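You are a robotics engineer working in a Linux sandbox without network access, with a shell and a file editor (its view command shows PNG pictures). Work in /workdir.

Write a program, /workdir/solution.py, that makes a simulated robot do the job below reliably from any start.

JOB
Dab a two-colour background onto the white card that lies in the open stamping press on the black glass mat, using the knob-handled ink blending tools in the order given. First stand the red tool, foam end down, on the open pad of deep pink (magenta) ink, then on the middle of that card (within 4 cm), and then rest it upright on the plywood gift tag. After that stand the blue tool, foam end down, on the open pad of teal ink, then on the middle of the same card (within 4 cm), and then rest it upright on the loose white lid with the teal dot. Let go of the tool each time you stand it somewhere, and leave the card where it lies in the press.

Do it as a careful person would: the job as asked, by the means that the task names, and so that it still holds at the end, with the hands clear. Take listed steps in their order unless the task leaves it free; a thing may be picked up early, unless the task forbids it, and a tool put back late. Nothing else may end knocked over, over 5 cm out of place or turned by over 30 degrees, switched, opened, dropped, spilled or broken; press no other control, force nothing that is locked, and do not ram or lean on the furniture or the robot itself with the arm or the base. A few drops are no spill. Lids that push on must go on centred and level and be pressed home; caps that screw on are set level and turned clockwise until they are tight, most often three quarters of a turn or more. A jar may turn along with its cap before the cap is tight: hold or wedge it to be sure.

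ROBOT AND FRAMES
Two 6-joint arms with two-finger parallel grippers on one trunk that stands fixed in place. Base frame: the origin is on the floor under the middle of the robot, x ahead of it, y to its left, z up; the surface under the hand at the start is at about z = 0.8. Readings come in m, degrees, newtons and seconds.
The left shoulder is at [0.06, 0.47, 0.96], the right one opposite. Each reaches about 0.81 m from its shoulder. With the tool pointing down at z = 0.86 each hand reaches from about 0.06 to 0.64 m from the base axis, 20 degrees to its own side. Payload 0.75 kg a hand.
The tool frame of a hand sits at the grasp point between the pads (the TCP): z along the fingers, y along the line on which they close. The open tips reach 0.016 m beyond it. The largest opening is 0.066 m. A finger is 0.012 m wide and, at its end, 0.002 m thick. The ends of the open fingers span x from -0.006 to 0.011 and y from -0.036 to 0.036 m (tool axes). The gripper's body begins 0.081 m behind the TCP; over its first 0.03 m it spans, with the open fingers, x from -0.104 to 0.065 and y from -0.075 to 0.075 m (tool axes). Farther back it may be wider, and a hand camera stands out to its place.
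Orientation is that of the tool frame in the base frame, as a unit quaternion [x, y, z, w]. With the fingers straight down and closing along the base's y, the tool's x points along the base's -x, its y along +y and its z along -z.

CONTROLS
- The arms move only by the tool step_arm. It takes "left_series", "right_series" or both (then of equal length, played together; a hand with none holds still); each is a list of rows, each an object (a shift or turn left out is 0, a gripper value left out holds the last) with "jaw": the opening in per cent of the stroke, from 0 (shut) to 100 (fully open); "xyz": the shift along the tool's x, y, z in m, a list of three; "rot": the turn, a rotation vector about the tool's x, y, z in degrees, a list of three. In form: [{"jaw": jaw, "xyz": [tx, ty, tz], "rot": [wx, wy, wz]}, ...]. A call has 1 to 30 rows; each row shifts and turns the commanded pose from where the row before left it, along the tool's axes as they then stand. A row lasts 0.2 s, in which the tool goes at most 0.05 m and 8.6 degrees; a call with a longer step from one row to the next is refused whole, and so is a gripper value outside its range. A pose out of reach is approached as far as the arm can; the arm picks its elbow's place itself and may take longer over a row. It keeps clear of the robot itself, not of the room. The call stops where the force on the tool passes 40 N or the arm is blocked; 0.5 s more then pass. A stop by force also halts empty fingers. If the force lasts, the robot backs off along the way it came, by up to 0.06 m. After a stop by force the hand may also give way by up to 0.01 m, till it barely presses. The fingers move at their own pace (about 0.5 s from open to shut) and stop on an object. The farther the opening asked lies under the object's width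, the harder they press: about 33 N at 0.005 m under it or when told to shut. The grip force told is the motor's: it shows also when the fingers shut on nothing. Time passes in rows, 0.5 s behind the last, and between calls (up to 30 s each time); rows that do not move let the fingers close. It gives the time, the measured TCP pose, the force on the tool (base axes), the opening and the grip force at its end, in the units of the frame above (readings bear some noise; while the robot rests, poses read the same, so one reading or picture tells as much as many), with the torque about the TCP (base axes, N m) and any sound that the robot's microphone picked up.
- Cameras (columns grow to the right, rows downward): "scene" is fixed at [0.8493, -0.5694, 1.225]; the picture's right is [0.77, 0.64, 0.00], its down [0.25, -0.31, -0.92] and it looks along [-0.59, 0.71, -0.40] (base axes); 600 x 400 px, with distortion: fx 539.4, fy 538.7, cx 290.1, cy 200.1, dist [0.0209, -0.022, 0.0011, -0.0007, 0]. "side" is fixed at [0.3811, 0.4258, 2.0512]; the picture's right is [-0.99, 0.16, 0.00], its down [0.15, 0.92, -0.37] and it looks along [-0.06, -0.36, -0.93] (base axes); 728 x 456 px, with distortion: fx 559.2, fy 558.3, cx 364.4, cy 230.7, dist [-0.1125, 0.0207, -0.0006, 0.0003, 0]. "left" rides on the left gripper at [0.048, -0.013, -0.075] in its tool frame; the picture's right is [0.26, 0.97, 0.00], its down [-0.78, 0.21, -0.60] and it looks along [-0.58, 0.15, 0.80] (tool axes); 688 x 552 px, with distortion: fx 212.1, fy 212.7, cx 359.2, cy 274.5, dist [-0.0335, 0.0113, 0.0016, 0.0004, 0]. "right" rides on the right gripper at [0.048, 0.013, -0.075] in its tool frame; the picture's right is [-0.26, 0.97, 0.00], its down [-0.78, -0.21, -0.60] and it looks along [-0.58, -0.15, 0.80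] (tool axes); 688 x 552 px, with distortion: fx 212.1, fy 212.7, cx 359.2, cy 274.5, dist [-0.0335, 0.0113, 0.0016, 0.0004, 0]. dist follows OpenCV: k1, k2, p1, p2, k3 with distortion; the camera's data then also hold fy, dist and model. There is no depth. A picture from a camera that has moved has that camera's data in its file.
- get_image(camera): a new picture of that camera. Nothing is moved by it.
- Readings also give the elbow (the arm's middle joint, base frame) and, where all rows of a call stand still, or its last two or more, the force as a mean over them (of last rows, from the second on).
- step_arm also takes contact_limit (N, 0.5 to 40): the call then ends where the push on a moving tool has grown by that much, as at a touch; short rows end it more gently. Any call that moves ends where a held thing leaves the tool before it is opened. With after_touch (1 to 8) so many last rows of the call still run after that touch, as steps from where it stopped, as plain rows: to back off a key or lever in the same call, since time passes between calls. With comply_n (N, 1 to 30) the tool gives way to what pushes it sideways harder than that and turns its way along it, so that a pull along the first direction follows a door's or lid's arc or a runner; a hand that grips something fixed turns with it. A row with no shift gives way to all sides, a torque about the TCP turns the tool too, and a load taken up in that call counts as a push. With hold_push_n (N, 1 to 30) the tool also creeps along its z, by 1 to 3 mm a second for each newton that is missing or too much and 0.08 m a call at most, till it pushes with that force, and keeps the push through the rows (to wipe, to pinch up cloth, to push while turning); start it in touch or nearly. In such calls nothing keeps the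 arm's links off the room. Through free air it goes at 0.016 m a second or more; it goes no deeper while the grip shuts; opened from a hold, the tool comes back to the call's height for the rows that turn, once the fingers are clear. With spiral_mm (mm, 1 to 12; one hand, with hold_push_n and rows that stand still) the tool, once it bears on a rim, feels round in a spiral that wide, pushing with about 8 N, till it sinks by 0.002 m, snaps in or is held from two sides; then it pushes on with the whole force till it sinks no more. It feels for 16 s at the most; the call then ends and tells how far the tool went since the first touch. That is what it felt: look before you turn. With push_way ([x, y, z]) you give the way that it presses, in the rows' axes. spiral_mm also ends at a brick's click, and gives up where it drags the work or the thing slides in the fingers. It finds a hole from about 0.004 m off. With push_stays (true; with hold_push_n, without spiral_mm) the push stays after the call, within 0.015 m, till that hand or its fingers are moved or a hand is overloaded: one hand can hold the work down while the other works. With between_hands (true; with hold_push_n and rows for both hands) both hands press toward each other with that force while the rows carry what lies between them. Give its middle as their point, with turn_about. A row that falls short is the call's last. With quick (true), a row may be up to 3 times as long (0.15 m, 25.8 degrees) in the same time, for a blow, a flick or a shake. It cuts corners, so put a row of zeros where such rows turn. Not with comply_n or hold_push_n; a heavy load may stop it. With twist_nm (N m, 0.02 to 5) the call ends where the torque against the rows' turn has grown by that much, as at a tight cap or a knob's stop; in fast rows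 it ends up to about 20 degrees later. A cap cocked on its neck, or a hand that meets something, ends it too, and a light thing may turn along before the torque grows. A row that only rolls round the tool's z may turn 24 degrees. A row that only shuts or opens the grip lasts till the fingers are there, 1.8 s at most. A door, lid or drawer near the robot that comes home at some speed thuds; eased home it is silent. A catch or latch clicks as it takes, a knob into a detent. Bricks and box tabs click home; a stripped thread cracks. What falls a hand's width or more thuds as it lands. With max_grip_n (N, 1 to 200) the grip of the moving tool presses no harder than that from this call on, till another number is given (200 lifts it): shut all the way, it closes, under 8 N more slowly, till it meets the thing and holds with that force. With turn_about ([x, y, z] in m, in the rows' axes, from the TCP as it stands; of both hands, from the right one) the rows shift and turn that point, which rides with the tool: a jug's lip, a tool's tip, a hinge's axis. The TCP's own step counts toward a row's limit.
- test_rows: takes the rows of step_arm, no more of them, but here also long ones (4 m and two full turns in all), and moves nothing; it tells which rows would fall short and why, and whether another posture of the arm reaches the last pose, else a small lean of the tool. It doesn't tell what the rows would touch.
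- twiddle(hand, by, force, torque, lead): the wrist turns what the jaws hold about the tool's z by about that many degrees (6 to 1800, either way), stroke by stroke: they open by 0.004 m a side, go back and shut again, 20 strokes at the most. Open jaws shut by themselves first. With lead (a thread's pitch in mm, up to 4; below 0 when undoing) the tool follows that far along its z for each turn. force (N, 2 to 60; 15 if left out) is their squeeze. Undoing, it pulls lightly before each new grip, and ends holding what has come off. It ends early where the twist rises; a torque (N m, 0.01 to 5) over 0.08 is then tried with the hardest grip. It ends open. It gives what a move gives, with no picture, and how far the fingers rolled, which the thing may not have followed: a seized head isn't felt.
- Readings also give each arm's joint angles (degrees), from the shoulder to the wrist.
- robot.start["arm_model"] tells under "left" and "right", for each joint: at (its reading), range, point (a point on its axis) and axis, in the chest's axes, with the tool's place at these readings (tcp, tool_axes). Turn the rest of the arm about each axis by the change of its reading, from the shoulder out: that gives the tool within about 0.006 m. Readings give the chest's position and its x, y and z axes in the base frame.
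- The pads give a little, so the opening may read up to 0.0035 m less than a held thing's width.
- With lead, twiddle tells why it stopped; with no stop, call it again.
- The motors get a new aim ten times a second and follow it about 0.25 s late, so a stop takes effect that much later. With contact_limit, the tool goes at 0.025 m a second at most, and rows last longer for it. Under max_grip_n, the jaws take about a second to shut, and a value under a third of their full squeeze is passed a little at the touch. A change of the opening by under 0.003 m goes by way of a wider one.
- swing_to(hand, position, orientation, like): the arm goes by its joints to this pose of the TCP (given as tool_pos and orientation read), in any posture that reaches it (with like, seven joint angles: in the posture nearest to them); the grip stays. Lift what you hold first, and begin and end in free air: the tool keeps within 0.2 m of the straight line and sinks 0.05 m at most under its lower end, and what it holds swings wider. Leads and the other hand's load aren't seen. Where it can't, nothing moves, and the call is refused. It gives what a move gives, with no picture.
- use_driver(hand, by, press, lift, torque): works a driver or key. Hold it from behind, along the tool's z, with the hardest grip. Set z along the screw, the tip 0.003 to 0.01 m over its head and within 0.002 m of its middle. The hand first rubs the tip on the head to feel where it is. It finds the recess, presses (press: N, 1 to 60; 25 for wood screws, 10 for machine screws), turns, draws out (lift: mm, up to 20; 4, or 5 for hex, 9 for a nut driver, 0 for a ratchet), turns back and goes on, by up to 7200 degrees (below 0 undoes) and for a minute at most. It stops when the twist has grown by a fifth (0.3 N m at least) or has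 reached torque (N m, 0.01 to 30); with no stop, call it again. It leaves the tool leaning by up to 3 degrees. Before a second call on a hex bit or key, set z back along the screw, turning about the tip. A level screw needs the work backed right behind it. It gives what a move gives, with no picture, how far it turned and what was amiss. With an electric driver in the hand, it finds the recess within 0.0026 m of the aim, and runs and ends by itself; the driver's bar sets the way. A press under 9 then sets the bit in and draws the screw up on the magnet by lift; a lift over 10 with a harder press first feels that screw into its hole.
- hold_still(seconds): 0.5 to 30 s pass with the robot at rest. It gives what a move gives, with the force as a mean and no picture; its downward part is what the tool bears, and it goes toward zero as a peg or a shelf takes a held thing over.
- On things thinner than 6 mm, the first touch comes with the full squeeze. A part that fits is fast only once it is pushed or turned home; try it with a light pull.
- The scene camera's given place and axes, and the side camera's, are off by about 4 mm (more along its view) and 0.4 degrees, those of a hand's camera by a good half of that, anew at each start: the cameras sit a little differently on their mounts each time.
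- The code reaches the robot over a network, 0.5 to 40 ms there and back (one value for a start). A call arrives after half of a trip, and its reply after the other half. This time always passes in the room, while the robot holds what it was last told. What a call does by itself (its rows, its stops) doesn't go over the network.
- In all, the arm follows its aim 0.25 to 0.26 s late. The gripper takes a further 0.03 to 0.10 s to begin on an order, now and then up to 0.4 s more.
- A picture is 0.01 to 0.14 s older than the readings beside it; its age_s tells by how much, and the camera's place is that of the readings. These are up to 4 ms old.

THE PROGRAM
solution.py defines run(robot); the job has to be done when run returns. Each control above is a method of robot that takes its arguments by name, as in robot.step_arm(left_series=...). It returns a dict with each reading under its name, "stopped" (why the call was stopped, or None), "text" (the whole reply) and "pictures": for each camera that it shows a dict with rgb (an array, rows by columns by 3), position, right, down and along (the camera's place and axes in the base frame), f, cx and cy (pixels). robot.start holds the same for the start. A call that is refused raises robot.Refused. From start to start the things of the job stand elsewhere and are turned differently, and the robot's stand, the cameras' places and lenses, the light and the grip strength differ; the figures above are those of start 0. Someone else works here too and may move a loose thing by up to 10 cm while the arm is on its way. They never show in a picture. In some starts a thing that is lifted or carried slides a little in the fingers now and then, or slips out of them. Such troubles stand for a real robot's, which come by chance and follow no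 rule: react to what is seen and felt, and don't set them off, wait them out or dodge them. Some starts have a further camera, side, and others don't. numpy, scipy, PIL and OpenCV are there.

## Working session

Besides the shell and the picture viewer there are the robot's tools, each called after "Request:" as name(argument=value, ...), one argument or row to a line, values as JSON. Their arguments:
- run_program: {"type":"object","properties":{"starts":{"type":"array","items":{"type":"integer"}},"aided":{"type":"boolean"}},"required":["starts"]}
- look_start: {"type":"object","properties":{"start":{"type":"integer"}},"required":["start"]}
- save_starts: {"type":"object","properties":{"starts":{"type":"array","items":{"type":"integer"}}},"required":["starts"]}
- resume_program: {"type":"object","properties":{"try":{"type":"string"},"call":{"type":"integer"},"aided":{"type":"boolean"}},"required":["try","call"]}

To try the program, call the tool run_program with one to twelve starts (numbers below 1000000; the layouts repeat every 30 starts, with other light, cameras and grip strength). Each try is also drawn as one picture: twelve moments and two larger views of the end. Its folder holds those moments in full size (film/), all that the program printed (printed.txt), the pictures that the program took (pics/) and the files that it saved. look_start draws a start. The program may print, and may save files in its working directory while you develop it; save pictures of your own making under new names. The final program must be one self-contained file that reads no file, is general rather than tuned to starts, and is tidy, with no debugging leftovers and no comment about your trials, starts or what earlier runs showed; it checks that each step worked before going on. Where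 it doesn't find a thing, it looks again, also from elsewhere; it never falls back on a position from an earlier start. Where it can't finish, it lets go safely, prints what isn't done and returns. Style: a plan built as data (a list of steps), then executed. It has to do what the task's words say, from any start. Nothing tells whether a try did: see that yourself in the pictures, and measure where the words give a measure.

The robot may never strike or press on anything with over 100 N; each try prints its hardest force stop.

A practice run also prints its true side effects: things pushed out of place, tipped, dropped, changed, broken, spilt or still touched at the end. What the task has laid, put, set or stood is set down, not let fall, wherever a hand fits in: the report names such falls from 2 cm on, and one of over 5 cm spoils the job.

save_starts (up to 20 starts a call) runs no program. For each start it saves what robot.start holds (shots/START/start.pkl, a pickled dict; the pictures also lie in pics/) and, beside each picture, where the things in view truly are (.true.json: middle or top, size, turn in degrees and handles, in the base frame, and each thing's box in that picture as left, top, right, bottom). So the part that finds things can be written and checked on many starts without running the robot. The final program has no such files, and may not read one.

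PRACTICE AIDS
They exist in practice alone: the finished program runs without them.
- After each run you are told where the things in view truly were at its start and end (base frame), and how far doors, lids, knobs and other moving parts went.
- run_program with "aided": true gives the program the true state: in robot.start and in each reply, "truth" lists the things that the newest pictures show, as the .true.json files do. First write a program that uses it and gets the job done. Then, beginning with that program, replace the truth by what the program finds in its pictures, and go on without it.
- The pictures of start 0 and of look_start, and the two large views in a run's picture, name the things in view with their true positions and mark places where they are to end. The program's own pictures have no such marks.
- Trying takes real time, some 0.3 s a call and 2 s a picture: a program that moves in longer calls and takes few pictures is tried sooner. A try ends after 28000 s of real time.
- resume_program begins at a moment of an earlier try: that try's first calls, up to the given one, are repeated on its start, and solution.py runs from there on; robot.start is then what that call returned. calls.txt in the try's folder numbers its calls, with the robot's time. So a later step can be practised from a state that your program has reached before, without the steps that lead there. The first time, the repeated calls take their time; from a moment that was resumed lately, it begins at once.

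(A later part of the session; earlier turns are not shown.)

```bash
cd /workdir && cat src/2_eye.py
```

```text
# The things. A colour is a range each of hue (degrees), saturation and log brightness, with the table's wood as the standard.

Kind = namedtuple("Kind", "mesh colour pale least_fit")

HANDLE = [(.016, .013), (.0075, .0175), (.0065, .034), (.0123, .061), (.0084, .071), (0, .071)]
TOOL = lathe([(0, .008), (.016, .008), *HANDLE])
WITH_FOAM = lathe([(0, 0), (.016, 0), *HANDLE])
GLOSSY_TOP = .0685
FOAM_IN_FRONT = .03
FELT = slab(rectangle(.087, .060, .003), .012, .018)
LID = slab(rectangle(.105, .075, .007), .0012, .0123)
TAG = slab([(.042, .024), (-.0315, .024), (-.042, .0135), (-.042, -.0135), (-.0315, -.024), (.042, -.024)], .0029, .003)
SHEET = slab(rectangle(.217, .165, .0002), .0094, .0095)
KINDS = {
    "pink pad": Kind(FELT, [(10, 45), (.5, 9), (-9, 9)], False, .65),
    "teal pad": Kind(FELT, [(167, 210), (.35, 9), (-9, -.2)], False, .65),
    "lid": Kind(LID, [(-999, 999), (-1, .23), (-.6, 9)], False, .75),
    "card": Kind(SHEET, [(-999, 999), (-1, .3), (-.25, 9)], True, .65),
    "red tool": Kind(TOOL, [(-27, 7), (.33, 1), (-2.2, 9)], False, .7),
    "blue tool": Kind(TOOL, [(115, 167), (.15, .85), (-9, 9)], False, .7),
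    "tag": Kind(TAG, [(-85, -35), (.14, .42), (-.5, 9)], True, .85),
}
TOOLS = ("red tool", "blue tool")
FOAMS = {"red tool": [(-27, 45), (.55, 9), (-9, 9)], "blue tool": [(115, 210), (.4, 9), (-9, 9)]}
DOT = [(165, 210), (.4, 9), (-.8, 9)]
WOOD = [(-85, -30), (.17, .7), (-1.2, .6)]
GREY_FROM_WOOD = np.float32([-.19, .28, 0])
ON_LID = np.vstack([LID[2] * [scale, scale, 1] for scale in np.linspace(.1, .9, 9)])
ROUND_SHEET = np.vstack([SHEET[2] * [scale, scale, 1] for scale in (1.17, 1.33)])

# The white card lies on a larger sheet of scrap paper, which stands out from the press and is found first.
# PAPER is a millimetre grid over that sheet, and the card's middle lies within the part ROOM_FOR_CARD of it.
CARD_MM = np.array([141, 109])
PAPER = np.stack(np.meshgrid(np.arange(-108, 109), np.arange(-82, 83), [9.5]), -1)[:, :, 0] / 1000
ROOM_FOR_CARD = tuple(slice(side // 2, -(side // 2)) for side in CARD_MM[::-1])

BENCH_MIDDLE, BENCH_RADIUS = np.array([.47, .03, TABLE]), .45
STANDING_SIGHT, LYING_SIGHT = .45, .37
BETWEEN_PADS = np.array([.0025, 0, -.002])

# One finger as two convex parts, in the tool frame with y counted outward from its pad.
FINGER = np.array([[(9, 0, 16), (9, 2, 16), (1, 0, 16), (-21, 8, -59), (15, 28, -30), (21, 8, -60)],
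                   [(15, 28, -30), (28, 27, -46), (28, 8, -46), (27, 32, -60), (21, 8, -68), (-21, 8, -59)]]) / 1000


# Seeing

def sample(image, pixels):
    grid = np.clip(pixels, -9999, 9999).astype(np.float32)
    flat = cv2.remap(image, grid.reshape(len(grid), -1, 2), None, cv2.INTER_LINEAR)
    return flat.reshape(grid.shape[:-1] + image.shape[2:])


def beside(image, step):
    """For each pixel, the value of the one that lies this step away."""
    return cv2.warpAffine(image, np.c_[np.eye(2), -step], image.shape[::-1])


def contrast(kind, inner, outer):
    """How much a pair of (likeness, brightness) samples looks like the two sides of this kind's edge."""
    stands_out = 1 - outer[..., 0]
    if kind.pale:
        stands_out = np.maximum(stands_out, np.clip((inner[..., 1] - outer[..., 1]) / .15, 0, 1))
    return inner[..., 0] * stands_out


class Match(namedtuple("Match", "fits shown")):
    """The share of a thing's outline that the picture shows, and the share of that which lies on the thing's edge."""

    def confirms(self, kind, in_doubt):
        return self.shown > .25 and self.fits > kind.least_fit - (0 if in_doubt else .15) or self.shown > .1 and self.fits > .85

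    def refutes(self, wanted):
        return self.shown > (.5 if wanted else .8) or self.shown > .4 and self.fits < .35


class View:
    """A picture from the hand camera, with the camera's place in the room as far as it is known."""

    def __init__(self, picture, wood):
        rgb = cv2.GaussianBlur(np.asarray(picture["rgb"], np.float32), (0, 0), .8) + 6
        self.size = np.array(rgb.shape[1::-1])
        self.focal = np.array([picture["f"], picture.get("fy", picture["f"])])
        self.centre = np.array([picture["cx"], picture["cy"]])
        self.dist = np.array(picture.get("dist", np.zeros(5)), float)
        axes = np.array([picture["right"], picture["down"], picture["along"]]).T
        self.pose = Pose(Rotation.from_matrix(axes).as_matrix(), picture["position"])
        log = np.log(rgb)
        tone = np.dstack([log[..., 0] - log[..., 1], log[..., 2] - log[..., 1], log.mean(2)])
        woody = (abs(tone[..., 0] - .22) < .22) & (abs(tone[..., 1] + .37) < .22) & (tone[..., 2] > 4.2)
        if wood is None:
            wood = np.median(tone[woody] if woody.any() else tone.reshape(-1, 3), 0)
        self.wood = np.r_[wood[:2], np.median(tone[woody][:, 2]) if woody.mean() > .02 else wood[2]].astype(np.float32)
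        red, blue, light = cv2.split(tone - self.wood - GREY_FROM_WOOD)
        self.tone = (np.degrees(np.arctan2(blue, red)) + 120) % 360 - 120, np.hypot(red, blue), light
        self.rgb = rgb / np.exp(self.wood[2])
        self.free = np.ones(rgb.shape[:2], np.float32)
        self.layers = {name: np.dstack([self.likeness(kind.colour), light]) for name, kind in KINDS.items()}
        self.with_foam = {name: np.maximum(self.layers[name], np.dstack([self.likeness(FOAMS[name]), light])) for name in TOOLS}

    def likeness(self, colour):
        result = np.ones_like(self.free)
        for channel, (low, high), softness in zip(self.tone, colour, (9, .13, .4)):
            result *= np.clip(np.minimum(channel - low, high - channel) / softness + .5, 0, 1)
        return result

    def project(self, points):
        local = self.pose.inv()(points)
        x, y = (local[..., k] / np.maximum(local[..., 2], 1e-4) for k in (0, 1))
        k1, k2, p1, p2, k3 = self.dist
        r2 = np.minimum(x * x + y * y, 6)
        radial = 1 + r2 * (k1 + r2 * (k2 + r2 * k3))
        skew = 2 * np.clip(x * y, -3, 3)
        return np.stack([x * radial + p1 * skew + p2 * (r2 + 2 * np.minimum(x * x, 6)),
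                         y * radial + p2 * skew + p1 * (r2 + 2 * np.minimum(y * y, 6))], -1) * self.focal + self.centre

    def on_plane(self, pixels, z):
        matrix = np.vstack([np.c_[np.diag(self.focal), self.centre], UP])
        flat = cv2.undistortPoints(np.asarray(pixels, float).reshape(-1, 1, 2), matrix, self.dist).reshape(-1, 2)
        rays = np.c_[flat, np.ones(len(flat))] @ self.pose.R.T
        return self.pose.p + rays * ((z - self.pose.p[2]) / np.minimum(rays[:, 2], -1e-3))[:, None]

    def cover(self, mesh):
        mask = np.zeros(self.free.shape, np.uint8)
        pixels = np.clip(self.project(mesh) * 8, -3e4, 3e4).astype(np.int32)
        for low, high in zip(pixels, pixels[1:]):
            cv2.fillConvexPoly(mask, cv2.convexHull(np.vstack([low, high])), 1, shift=3)
        return mask

    def hide(self, mesh, margin):
        self.free[cv2.dilate(self.cover(mesh), np.ones((2 * margin + 1,) * 2)) > 0] = 0

    def shows(self, points):
        pixels = self.project(points)
        return ((pixels > 4) & (pixels < self.size - 5)).all(-1) & (sample(self.free, pixels) > .5)

    def share(self, colour, points):
        """The share of this colour among those of the points that the picture shows."""
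        shown = self.shows(points)
        return sample(self.likeness(colour), self.project(points))[shown].sum() / max(shown.sum(), 1)

    def is_genuine(self, name, pose):
        """Tells things from their look-alikes: the lid has a teal dot, and the card's sheet has the press round it, not wood."""
        if name == "lid":
            return self.share(DOT, pose(ON_LID)) > .015
        return name != "card" or self.share(WOOD, pose(ROUND_SHEET)) < .04

    def outline(self, mesh):
        """Points on the silhouette of a mesh, and the silhouette's outward normals in the picture."""
        ahead = np.roll(mesh, -1, 1)
        front = (np.cross(ahead[1:] - mesh[:-1], mesh[1:] - ahead[:-1]) * (self.pose.p - mesh[:-1])).sum(-1) > 0
        across, around = front != np.roll(front, 1, 1), front[1:] != front[:-1]
        a, b = np.vstack([mesh[:-1][across], mesh[1:-1][around]]), np.vstack([mesh[1:][across], ahead[1:-1][around]])
        along = (self.project(b) - self.project(a)) * np.where(np.r_[front[across], front[:-1][around]], 1, -1)[:, None]
        normals = along[:, ::-1] * [1, -1] / (np.linalg.norm(along, axis=1)[:, None] + 1e-9)
        outer = sample(self.cover(mesh), self.project((a + b) / 2) + 2 * normals) == 0
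        return (a + b)[outer] / 2, normals[outer]

    def edges(self, name, pose, reach, tools):
        """Seeks a thing's edge across its expected outline, where the tools at these poses do not hide it.

        Gives the outline's points where an edge was found, their normals, the edge's offsets in pixels, and a Match.
        """
        mesh, layer = KINDS[name].mesh, self.layers[name]
        if name in TOOLS and pose.inv()(self.pose.p)[2] < FOAM_IN_FRONT:
            mesh, layer = WITH_FOAM, self.with_foam[name]
        points, normals = self.outline(pose(mesh))
        matt = (points - pose.p) @ pose.R[:, 2] < GLOSSY_TOP
        points, normals = points[matt], normals[matt]
        shown = self.shows(points) if len(points) else np.zeros(1, bool)
        for tool in tools if shown.any() else ():
            behind = np.linalg.norm(points - self.pose.p, axis=1) > np.linalg.norm(tool(.06 * UP) - self.pose.p)
            shown &= ~behind | (sample(cv2.dilate(self.cover(tool(WITH_FOAM)), np.ones((5, 5))), self.project(points)) == 0)
        if shown.sum() < 8:
            return points[:0], normals[:0], np.zeros(0), Match(0, 0)
        points, normals = points[shown], normals[shown]
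        offsets = np.arange(-reach - 3, reach + 3.1, .5)
        grid = self.project(points)[:, None] + offsets[:, None] * normals[:, None]
        layer, rgb, offsets = sample(layer, grid), sample(self.rgb, grid), offsets[6:-6]
        edge = contrast(KINDS[name], (layer[:, :-12] + layer[:, 2:-10]) / 2, (layer[:, 10:-2] + layer[:, 12:]) / 2)
        slope = np.linalg.norm(rgb[:, 7:-5] - rgb[:, 5:-7], axis=2)
        free = sample(self.free, grid[:, 6:-6]) * ((grid[:, 6:-6] > 3) & (grid[:, 6:-6] < self.size - 4)).all(-1)
        merit = edge * free * np.sqrt(slope) * (1 - .4 * (offsets / reach) ** 2)
        best, each = merit.argmax(1), np.arange(len(points))
        weight = (abs(np.arange(len(offsets)) - best[:, None]) <= 3) * slope.astype(float) ** 4 + 1e-30
        offset, strength = weight @ offsets / weight.sum(1), (edge * free)[each, best] * (slope[each, best] > .012)
        match = Match(np.mean((abs(offset) < 1.6) * np.minimum(strength / (.9 if name == "tag" else .5), 1)), shown.mean())
        return points[strength > .25], normals[strength > .25], offset[strength > .25], match

    def flat_guesses(self, name):
        """Poses in which a flat thing's rectangle matches the picture as seen from above, each with the doubt of its tilt."""
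        kind, cell = KINDS[name], .003
        half = round(BENCH_RADIUS / cell)
        x, y = np.meshgrid(*[np.arange(-half, half + 1) * cell] * 2)
        ground = BENCH_MIDDLE + np.dstack([x, y, np.full_like(x, kind.mesh[..., 2].mean())])
        plan = np.dstack([sample(self.layers[name], self.project(ground)), self.shows(ground)]).astype(np.float32)
        length, width, height = np.ptp(kind.mesh, axis=(0, 1)) / cell
        slack, scores, yaws = round(2 + height / 4 + length / 100), [], np.arange(-90, 90, 7.5)
        for yaw in yaws:
            matrix = cv2.getRotationMatrix2D((half, half), yaw, 1)
            turned, score = cv2.warpAffine(plan, matrix, x.shape), 0
            for axis, out, span in ((1, length / 2, width), (0, width / 2, length)):
                for sign in (1, -1):
                    inner, outer = (np.roll(turned, sign * round(out + gap), axis) for gap in (-slack, slack))
                    edge = (contrast(kind, inner, outer) - .35) * inner[..., 2] * outer[..., 2]
                    box = (1, int(span) | 1) if axis else (int(span) | 1, 1)
                    score = score + cv2.blur(edge, box) * span / (2 * (length + width))
            scores.append(cv2.warpAffine(score.astype(np.float32), matrix, x.shape, flags=cv2.WARP_INVERSE_MAP))
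        best, which = np.max(scores, 0), np.argmax(scores, 0)
        for _ in range(3):
            peak = np.unravel_index(best.argmax(), best.shape)
            if best[peak] < .15:
                break
            for flip in (0, 180) if name == "tag" else (0,):
                yield level([*ground[peak][:2], TABLE], (yaws[which[peak]] + flip) * DEG), .001
            best[np.hypot(x - x[peak], y - y[peak]) < width * cell * .6] = 0

    def card_votes(self, sheet):
        """Rates each place for the card on its sheet. The card is the cleaner and creamier paper, and may show a dark seam."""
        shown = self.shows(sheet(PAPER))
        paper = np.log(sample(self.rgb, self.project(sheet(PAPER))) + 1e-3) + self.wood[2]
        light, cream = paper.min(2), paper[..., 1] - paper[..., 2]
        lit = cv2.erode(np.float32(shown & (light > np.median(light[shown]) - .4)), np.ones((3, 3)))
        clean = lit * np.clip(1.75 - cv2.morphologyEx(light * lit, cv2.MORPH_BLACKHAT, np.ones((9, 9))) / .03, 0, 1)
        matt = clean * (paper[..., 1:].max(2) < np.log(256))
        votes = 6 * cv2.blur(clean - lit, (CARD_MM - 8).tolist())
        for out in np.array([(1, 0), (-1, 0), (0, 1), (0, -1)]):
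            step = np.clip((beside(cream, -3 * out) - beside(cream, 3 * out)) / .02, -1, 1)
            seam = np.clip((np.minimum(beside(light, -2 * out), beside(light, 2 * out)) - light) / .015 - .3, 0, 1)
            edge = (step * beside(matt, -3 * out) * beside(matt, 3 * out)
                    + cv2.dilate(seam * lit * beside(clean, -3 * out), np.ones(1 + 2 * abs(out[::-1]))))
            votes += beside(cv2.blur(edge, np.where(out, 1, CARD_MM).tolist()), out * (CARD_MM // 2)) / 4
        return votes[ROOM_FOR_CARD]

    def tool_guesses(self, name, height_at, may_lie):
        """For each patch of a tool's colour and about its size: an upright pose, and maybe a leaning and two lying ones."""
        patches = cv2.morphologyEx(((self.layers[name][..., 0] * self.free) > .5).astype(np.uint8), cv2.MORPH_OPEN, np.ones((3, 3)))
        _, labels, stats, middles = cv2.connectedComponentsWithStats(patches)
        for label in 1 + np.argsort(-stats[1:, cv2.CC_STAT_AREA])[:6]:
            base = height_at(self.on_plane(middles[label], TABLE + .04)[0])
            standing = level(self.on_plane(middles[label], base + .038)[0] - .038 * UP)
            expected, distance = (self.cover(standing(TOOL)) * self.free).sum(), np.linalg.norm(standing.p - self.pose.p)
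            size = stats[label, cv2.CC_STAT_AREA] / (expected + 1)
            if distance < STANDING_SIGHT and .35 < size < 2:
                yield standing, .005
            if may_lie and distance < LYING_SIGHT and .15 < size < 2:
                yield standing, .04
                spread = self.on_plane(np.argwhere(labels == label)[:, ::-1], base + .014)
                axis = np.linalg.svd(spread - spread.mean(0), full_matrices=False)[2][0]
                for way in (axis, -axis):
                    yield Pose(turn(np.cross(UP, way) * 93.5 * DEG), spread.mean(0) - .038 * way + .002 * UP), .04


Belief = namedtuple("Belief", "poses spread")
SLOT = {name: slice(6 * k, 6 * k + 6) for k, name in enumerate(["hand", *KINDS])}


def renewed(belief, name, pose, doubt, pivot=0.0):
    """The belief with one pose replaced; doubt is the deviation of its turn and shift at a height on its axis."""
    spread, lever = belief.spread.copy(), np.eye(6)
    lever[3:, :3] = np.cross(np.eye(3), pivot * pose.R[:, 2])
    spread[SLOT[name], :] = spread[:, SLOT[name]] = 0
    spread[SLOT[name], SLOT[name]] = lever @ np.diag(np.square(doubt)) @ lever.T
    return Belief({**belief.poses, name: pose}, spread)


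def fit(view, mount, prior, poses, names, reaches=(24, 16, 10, 6, 4, 3)):
    """Moves the hand and the named things until their outlines lie on the picture's edges."""
    poses, trust = dict(poses), np.linalg.inv(prior.spread)
    for reach in reaches:
        view.pose = poses["hand"] @ mount
        rows, offsets, weights, matches = [np.zeros((0, len(trust)))], [np.zeros(0)], [np.zeros(0)], {}
        for name in names:
            tools = [poses[tool] for tool in TOOLS if tool in names and tool != name]
            points, normals, offset, matches[name] = view.edges(name, poses[name], reach, tools)
            if len(points):
                push = np.stack([((view.project(points + 1e-5 * axis) - view.project(points)) * normals).sum(1) / 1e-5
                                 for axis in np.eye(3)], 1)
                row = np.zeros((len(points), len(trust)))
                for mover, sign in ((name, 1), ("hand", -1)):
                    row[:, SLOT[mover]] = sign * np.c_[np.cross(points - poses[mover].p, push), push]
                rows.append(row)
                offsets.append(offset)
                weights.append(np.full(len(points), min(1, 25 / len(points)) / max(.7, reach / 8) ** 2))
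        rows, offsets, weights = np.vstack(rows), np.concatenate(offsets), np.concatenate(weights)
        gone, step = np.zeros(len(trust)), np.zeros(len(trust))
        for name in poses:
            gone[SLOT[name]] = poses[name].twist_from(prior.poses[name])
        for scale in np.geomspace(reach / 2, max(.6, reach / 8), 5):
            weight = weights / (1 + ((rows @ step - offsets) / scale) ** 2)
            information = trust + rows.T @ (rows * weight[:, None])
            step = np.linalg.solve(information, rows.T @ (weight * offsets) - trust @ gone)
        poses = {name: pose.nudged(step[SLOT[name]]) for name, pose in poses.items()}
    view.pose = poses["hand"] @ mount
    return Belief(poses, np.linalg.inv(information)), matches


class World:
    """Where the things and the hand truly are, kept up from picture to picture by a Kalman filter."""

    def __init__(self, read):
        self.read, self.wood, self.view, self.mount = read, None, None, None
        self.held, self.in_hand, self.astray = None, None, set(KINDS)
        self.card_votes = np.zeros(PAPER[ROOM_FOR_CARD].shape[:2])
        self.belief = renewed(Belief({}, np.eye(6 * len(SLOT))), "hand", read, [3.5 * DEG] * 3 + [.007] * 3)

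    def __getitem__(self, name):
        return self["hand"] @ self.in_hand if name == self.held else self.belief.poses[name]

    def __contains__(self, name):
        return name in self.belief.poses

    @property
    def error(self):
        return self["hand"].twist_from(self.read)

    def spot(self, name):
        """The middle of a thing's top face."""
        if name == "card":
            odds = np.exp((self.card_votes - self.card_votes.max()) / .04)
            return self[name](np.tensordot(odds / odds.sum(), PAPER[ROOM_FOR_CARD]))
        return self[name].p + KINDS[name].mesh[..., 2].max() * UP

    def height_at(self, point):
        return max([TABLE] + [self.spot(name)[2] for name, kind in KINDS.items() if name in self and name not in TOOLS
                              and (abs(self[name].inv()(point)) < kind.mesh.max((0, 1)))[:2].all()])

    def is_bare(self, spot):
        """Whether the newest picture shows plain wood about this point of the table."""
        ground = spot + lathe([(.02, 0), (.07, 0)])
        return self.view.shows(ground).mean() > .2 and self.view.share(WOOD, ground) > .8

    def tilt(self, tool):
        return np.arccos(min(1, self[tool].R[2, 2]))

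    def stands(self, tool):
        return self.tilt(tool) < 12 * DEG

    def follow(self, read):
        """Carries the hand's error over to a new reading, with more doubt the farther the hand has gone."""
        moved = read.twist_from(self.read)
        way = np.linalg.norm(moved[3:]) + .3 * np.linalg.norm(moved[:3])
        keep = np.ones(len(self.belief.spread))
        keep[3:6] = np.exp(-way / .5)
        noise = np.tile([1e-12, 1e-12, 1e-5, 2.5e-7, 2.5e-7, 1e-12], len(SLOT))
        noise[:6] = [(.3 * DEG) ** 2 + (1.5 * DEG) ** 2 * way / .2] * 3 + [1e-6 + .007 ** 2 * (1 - keep[3] ** 2)] * 3
        self.belief = Belief({**self.belief.poses, "hand": read.nudged(self.error * keep[:6])},
                             self.belief.spread * np.outer(keep, keep) + np.diag(noise))
        self.read = read

    def observe(self, picture, read, width, wanted):
        """Takes in a picture, seeking the wanted things and the tools if they are astray. Gives the names of those seen."""
        self.follow(read)
        view = self.view = View(picture, self.wood)
        self.wood, self.mount = view.wood, read.inv() @ view.pose
        view.pose = self.mount
        for part in FINGER:
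            for side in (1, -1):
                view.hide(np.array([(part + [0, width / 2, 0]) * [1, side, 1]] * 2), 4)
        held_seen = self.held and self.check_grip()

        prior, known = self.belief, [name for name in KINDS if name in self and name != self.held]
        belief, matches = fit(view, self.mount, prior, prior.poses, known)
        seen = [name for name in known if matches[name].confirms(KINDS[name], name in self.astray)]
        belief, _ = fit(view, self.mount, prior, belief.poses if seen else prior.poses, seen, (4, 3))
        self.astray |= {name for name in known if matches[name].refutes(name in wanted)}
        for name in KINDS:
            to_beat = matches[name].fits + .15 if name in seen else 0
            if name in wanted + TOOLS and name in self.astray and name != self.held and to_beat < .98:
                others = [other for other in seen if other != name]
                found = self.seek(name, prior, belief, others, to_beat, name in wanted)
                if found:
                    (prior, belief), seen = found, others + [name]
        self.astray -= set(seen)
        self.belief = belief
        view.pose = self["hand"] @ self.mount
        if "card" in seen and view.shows(self["card"](PAPER)).mean() > .1:
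            self.card_votes += view.card_votes(self["card"])
        return seen + [self.held] if held_seen else seen

    def seek(self, name, prior, belief, seen, to_beat, may_lie):
        """Seeks a thing all over the picture. Gives the beliefs before and after fitting the best find, or None."""
        view, best, found = self.view, 0, None
        least_shown = .45 if name in self and name not in TOOLS else .65
        view.pose = belief.poses["hand"] @ self.mount
        for guess, tilt in list(view.tool_guesses(name, self.height_at, may_lie) if name in TOOLS else view.flat_guesses(name)):
            trial = renewed(prior, name, guess, [tilt, tilt, .3, .03, .03, .005 if name in TOOLS else 3e-4])
            result, matches = fit(view, self.mount, trial, {**belief.poses, name: guess}, seen + [name])
            fits, shown = matches[name]
            merit = fits - 4 * tilt
            if (fits > max(KINDS[name].least_fit, to_beat) and shown > least_shown and merit > best
                    and view.is_genuine(name, result.poses[name])):
                best, found = merit, (trial, result)
        return found

    def check_grip(self):
        """Measures how the held tool sits in the fingers, and hides it from the other fits."""
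        view, best = self.view, .5
        still = renewed(self.belief, "hand", level([0, 0, 0]), [1e-5] * 6)
        before = self.in_hand
        height = before.inv()(BETWEEN_PADS)[2]
        pivot = before(height * UP)
        for swing, slide, reaches in [(0, 0, (6, 4, 3))] + [(swing, slide, (16, 10, 6, 4, 3)) for slide in (0, .006)
                                                             for swing in (0, 15, -15, 30, -30)]:
            guess = Pose(turn([0, swing * DEG, 0]), pivot) @ Pose(before.R, before.p - pivot - slide * before.R[:, 2])
            prior = renewed(still, self.held, guess, [.03, .15, .03, .002, .001, .002], height)
            result, matches = fit(view, self.mount, prior, prior.poses, [self.held], reaches)
            if matches[self.held].fits > best + .03:
                best, self.in_hand = matches[self.held].fits, result.poses[self.held]
            if best > .8:
                break
        view.hide(self.in_hand(WITH_FOAM), 3)
        return best > .5

    def take(self, tool, read):
        self.follow(read)
        self.in_hand, self.held = self["hand"].inv() @ self[tool], tool

    def leave(self, read):
        self.follow(read)
        pose = self[self.held]
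        if self.stands(self.held):
            pose = level([*pose.p[:2], self.height_at(pose.p)])
        tilt = .005 if self.stands(self.held) else .05
        self.belief = renewed(self.belief, self.held, pose, [tilt, tilt, .1, .01, .01, .002])
        self.held = None

    def lose(self):
        del self.belief.poses[self.held]
        self.astray.add(self.held)
        self.held = None
```

```bash
cd /workdir && cat src/3_arm.py && cat build.sh && cat inks.py dabs.py
```

```text
# Moving

class Setback(Exception):
    """A step has not worked and must be begun anew."""


class Arm:
    """An arm whose hand stays in the upright plane through its shoulder.

    A stance is (x, y, z, pitch, spin): the tool point, the fingers' outward lean from straight down and the
    turn about the fingers. Joints are (waist, lift, elbow, wrist, spin). Friction makes each joint stop short of
    its aim, so the shortfall is learnt for both ways of turning and added to the aims.
    """
    JOINT_STEP = np.array([6, 4, 5, 6, 14]) * DEG
    STILL = 0.08 * DEG
    USUAL_LAG = np.array([[-.1, 0, -.9, -.4, -.1], [.1, 0, .1, .2, .1]]) * DEG

    def __init__(self, robot, name):
        self.robot, self.name = robot, name
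        model = robot.start["arm_model"][name]
        points = np.vstack([model["point"], model["tcp"]])
        self.shoulder = points[1] + robot.start["chest position"]
        self.links = np.linalg.norm(points[[3, 5, 7]] - points[[1, 3, 5]], axis=1)
        self.lag = self.USUAL_LAG.copy()
        self.aim, self.command, self.lost = None, None, True
        self.least_elbow = 22 * DEG
        self.note(robot.start)

    def note(self, reply):
        self.read = Pose(Rotation.from_quat(reply[self.name + "_orientation"]).as_matrix(), reply[self.name + "_tool_pos"])
        self.width = reply[self.name + "_width"]
        local = turn(-self.bearing(self.read.p) * UP) @ self.read.R
        self.stance = np.r_[self.read.p, np.arctan2(local[0, 2], -local[2, 2]), np.arctan2(local[1, 0], local[1, 1])]

    def bearing(self, point):
        return np.arctan2(point[1] - self.shoulder[1], point[0] - self.shoulder[0])

    def around(self, distance, bearing, height):
        return np.r_[self.shoulder[:2] + distance * np.array([np.cos(bearing * DEG), np.sin(bearing * DEG)]), height]

    def pose(self, stance):
        return Pose(turn(self.bearing(stance) * UP) @ turn([0, np.pi - stance[3], 0]) @ turn(stance[4] * UP), stance[:3])

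    def joints(self, stance):
        upper, fore, hand = self.links
        x, y, z = stance[:3] - self.shoulder
        out, up = np.hypot(x, y) - hand * np.sin(stance[3]), z + hand * np.cos(stance[3])
        elbow = np.arccos(np.clip((out ** 2 + up ** 2 - upper ** 2 - fore ** 2) / (2 * upper * fore), -1, 1))
        lift = np.arctan2(up, out) + np.arctan2(fore * np.sin(elbow), upper + fore * np.cos(elbow))
        return np.array([np.arctan2(y, x), lift, elbow, lift - elbow - stance[3] + np.pi / 2, stance[4]])

    def stance_of(self, joints):
        slopes = np.cumsum(joints[1:4] * [1, -1, -1])
        out, up = self.links @ np.cos(slopes), self.links @ np.sin(slopes)
        return np.r_[self.shoulder + [out * np.cos(joints[0]), out * np.sin(joints[0]), up], slopes[2] + np.pi / 2, joints[4]]

    def within_reach(self, stance, spare=0.0):
        """The stance, drawn in until the elbow is bent enough; a straighter arm reads its friction as a large force."""
        stance = stance.copy()
        while self.joints(stance)[2] < self.least_elbow + spare:
            stance[:2] += (self.shoulder[:2] - stance[:2]) * .001
        return stance

    def reaches(self, stance):
        return np.linalg.norm(self.within_reach(stance) - stance) < .005

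    def send(self, rows, **options):
        for first in range(0, len(rows), 30):
            reply = self.robot.step_arm(**{self.name + "_series": rows[first:first + 30]}, **options)
            self.note(reply)
            if reply["stopped"]:
                self.lost = True
                if self.joints(self.stance)[2] < self.least_elbow + 6 * DEG:
                    self.least_elbow += 3 * DEG
                raise Setback(reply["stopped"])

    def swing(self, stance):
        """Goes to a stance by an absolute order, which also makes the commanded pose known."""
        self.aim, self.command, self.lost = self.joints(stance), self.pose(stance), False
        self.note(self.robot.swing_to(hand=self.name, position=self.command.p.tolist(),
                                      orientation=Rotation.from_matrix(self.command.R).as_quat().tolist()))

    def route(self, stances, pace):
        """Joint angles, one set a row, along straight lines through the stances."""
        corners = [self.stance, *map(self.within_reach, stances)]
        line = np.vstack([np.linspace(a, b, 30, endpoint=False) for a, b in zip(corners, corners[1:])] + [corners[-1]])
        joints = np.array([self.joints(stance) for stance in line])
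        effort = np.maximum(np.linalg.norm(np.diff(line[:, :3], axis=0), axis=1) / pace,
                            (abs(np.diff(joints, axis=0)) / self.JOINT_STEP).max(1))
        clock = np.r_[0, np.cumsum(effort + 1e-9)]
        steps = np.r_[0.25, 0.6, np.ones(int(clock[-1])), 0.6, 0.25]
        ticks = np.cumsum(steps) / steps.sum() * clock[-1]
        return np.array([np.interp(ticks, clock, angles) for angles in joints.T]).T

    def shortfall(self, joints, way):
        """How far the joints stop short when they turn this way. The shoulder's share grows with the reach."""
        reach = np.linalg.norm((self.stance_of(joints)[:3] - self.shoulder)[:2])
        return self.lag[(way > 0) * 1, range(5)] + [0, (4.3 * reach if way[1] > 0 else 2.6 * reach - 1.35) * DEG, 0, 0, 0]

    def rows_to(self, aim):
        """The rows that take the joints' aim from the last one to this."""
        leap = self.pose(self.stance_of(aim)).twist_from(self.command)
        parts = int(max(np.linalg.norm(leap[3:]) / .045, np.linalg.norm(leap[:3]) / (8 * DEG))) + 1
        poses = [self.command] + [self.pose(self.stance_of(part)) for part in np.linspace(self.aim, aim, parts + 1)[1:]]
        self.aim, self.command = aim, poses[-1]
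        steps = [before.inv() @ after for before, after in zip(poses, poses[1:])]
        return [{"xyz": step.p.tolist(), "rot": (turn_vector(step.R) / DEG).tolist()} for step in steps]

    def go(self, *stances, pace=.025, learn=True):
        if self.lost:
            self.swing(self.within_reach(self.stance + [0, 0, .02, 0, 0], 6 * DEG))
        rows, at, way = [], self.joints(self.stance), np.zeros(5, int)
        for wanted in self.route(stances, pace):
            moves = (abs(wanted - at) > self.STILL) | (np.sign(wanted - at) == way)
            way, at = np.where(moves, np.sign(wanted - at), way), np.where(moves, wanted, at)
            rows += self.rows_to(np.where(moves, wanted + self.shortfall(wanted, way), self.aim))
        self.send(rows)
        if learn:
            self.lag[(way > 0) * 1, range(5)] += .8 * abs(way) * np.clip(at - self.joints(self.stance), -DEG, DEG)
            self.lag = np.clip(self.lag, self.USUAL_LAG - 1.5 * DEG, self.USUAL_LAG + 1.5 * DEG)

    def jaws(self, *openings, force=200):
        self.send([{"jaw": opening} for opening in openings], max_grip_n=force)

    def release(self):
        """Aims each joint at where it rests and eases the grip, so that nothing springs as the fingers open."""
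        at, way = self.joints(self.stance), np.ones(5, int)
        self.send(self.rows_to(at + (self.shortfall(at, way) + self.shortfall(at, -way)) / 2))
        self.jaws(0, 0, 0, force=1.5)
        self.jaws(42, 60, 100, force=1.5)


#!/bin/sh
# ./build.sh dev|final [fault file]
cd /workdir; cat src/1_geo.py src/2_eye.py src/3_arm.py src/4_job.py > solution.py
[ "$1" = dev ] && cat src/devmatch.py src/dev.py >> solution.py
[ -n "$2" ] && cat "$2" >> solution.py
python -m py_compile solution.py && wc -l solution.py
# ink amounts (from last scene frame) vs logged pressing
import sys,glob,json,cv2,re,numpy as np
np.set_printoptions(precision=2,suppress=True,linewidth=200)
def card(n):
    for f in glob.glob(f'shots/{n%30}/pics/*.true.json'):
        for t in json.load(open(f))['things']:
            if t['name']=='card panel': return np.array(t['centre'])
def inks(d):
    n=int(d.split('start')[1]); c=card(n); J=json.load(open(d+'/pics/000_scene.json')); im=cv2.imread(sorted(glob.glob(d+'/film/*.png'))[-1]); off=(im.shape[1]-600)//2
    g=np.arange(-90,91)/1000; X,Y=np.meshgrid(g,g); P=np.dstack([X+c[0],Y+c[1],0*X+.8105]).reshape(-1,3)
    L=(P-J['position'])@np.array([J['right'],J['down'],J['along']]).T
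    uv=cv2.projectPoints(L,np.zeros(3),np.zeros(3),np.array([[J['f'],0,J['cx']+off],[0,J['fy'],J['cy']],[0,0,1]]),np.array(J['dist'],float))[0].reshape(181,181,2).astype(np.float32)
    T=cv2.remap(im,uv,None,cv2.INTER_LINEAR)[...,::-1].astype(float)+1; ok=(np.hypot(X,Y)<.034)
    A=np.log(np.percentile(T[ok],90,axis=0))-np.log(T[ok]); M=np.array([[.22,1,.6],[1,.4,.4]]).T
    return np.percentile(np.linalg.lstsq(M,A.T,rcond=None)[0],96,axis=1)
if __name__=='__main__':
  for d in sorted(sum([glob.glob(f'runs/{a}*') for a in sys.argv[1:]],[])):
    out=[]
    try: L=open(d+'/trace.txt').read().split('\n')
    except Exception: L=[]
    for i,l in enumerate(L):
        if '== let_go' in l:
            j=i-2; G=[]
            while ' go ' in L[j]: G.insert(0,L[j]); j-=1
            z=[float(re.search(r'err \[(.*?)\]',g).group(1).split()[2]) for g in G]
            out.append('/'.join('%.1f'%x for x in z))
    print(d[5:].ljust(17),inks(d),' pink pad',*out[0:1],'card',*out[1:2],' | teal pad',*out[3:4],'card',*out[4:5])
# python dabs.py RUN : rectified last scene frame round the true card middle (from layout truth), ink blob offset
import sys,glob,json,cv2,numpy as np
def card(n):
    for f in glob.glob(f'shots/{n%30}/pics/*.true.json'):
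        for t in json.load(open(f))['things']:
            if t['name']=='card panel': return np.array(t['centre'])
tiles=[]
for d in sorted(glob.glob(f'runs/{sys.argv[1]}*')):
    n=int(d.split('start')[1]); c=card(n); J=json.load(open(d+'/pics/000_scene.json')); im=cv2.imread(sorted(glob.glob(d+'/film/*.png'))[-1]); off=(im.shape[1]-600)//2
    g=np.arange(-90,91)/1000; X,Y=np.meshgrid(g,g); P=np.dstack([X+c[0],Y+c[1],0*X+.8105]).reshape(-1,3)
    L=(P-J['position'])@np.array([J['right'],J['down'],J['along']]).T
    uv=cv2.projectPoints(L,np.zeros(3),np.zeros(3),np.array([[J['f'],0,J['cx']+off],[0,J['fy'],J['cy']],[0,0,1]]),np.array(J['dist'],float))[0].reshape(181,181,2).astype(np.float32)
    T=cv2.remap(im,uv,None,cv2.INTER_LINEAR); r=np.hypot(X,Y); G=T.astype(float).mean(2); ok=(G>20)&(abs(X)<.06)&(abs(Y)<.042)
    if ok.sum()>500:
        w=np.clip(np.percentile(G[ok],80)-G-25,0,None)*ok; x,y=[(w*A).sum()/(w.sum()+1e-9)*1000 for A in (X,Y)]
        print(n,'ink centroid off %.0f mm'%np.hypot(x,y),'area',(w>0).sum())
    else: print(n,'card out of view')
    T=cv2.resize(T,None,fx=1.3,fy=1.3); cv2.circle(T,(117,117),52,(0,200,0),1); cv2.putText(T,str(n),(3,14),0,.5,(0,255,255),1); tiles.append(T)
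tiles+=[tiles[0]*0]*(-len(tiles)%6)
cv2.imwrite('v/a.png',np.vstack([np.hstack(tiles[i:i+6]) for i in range(0,len(tiles),6)]))
```

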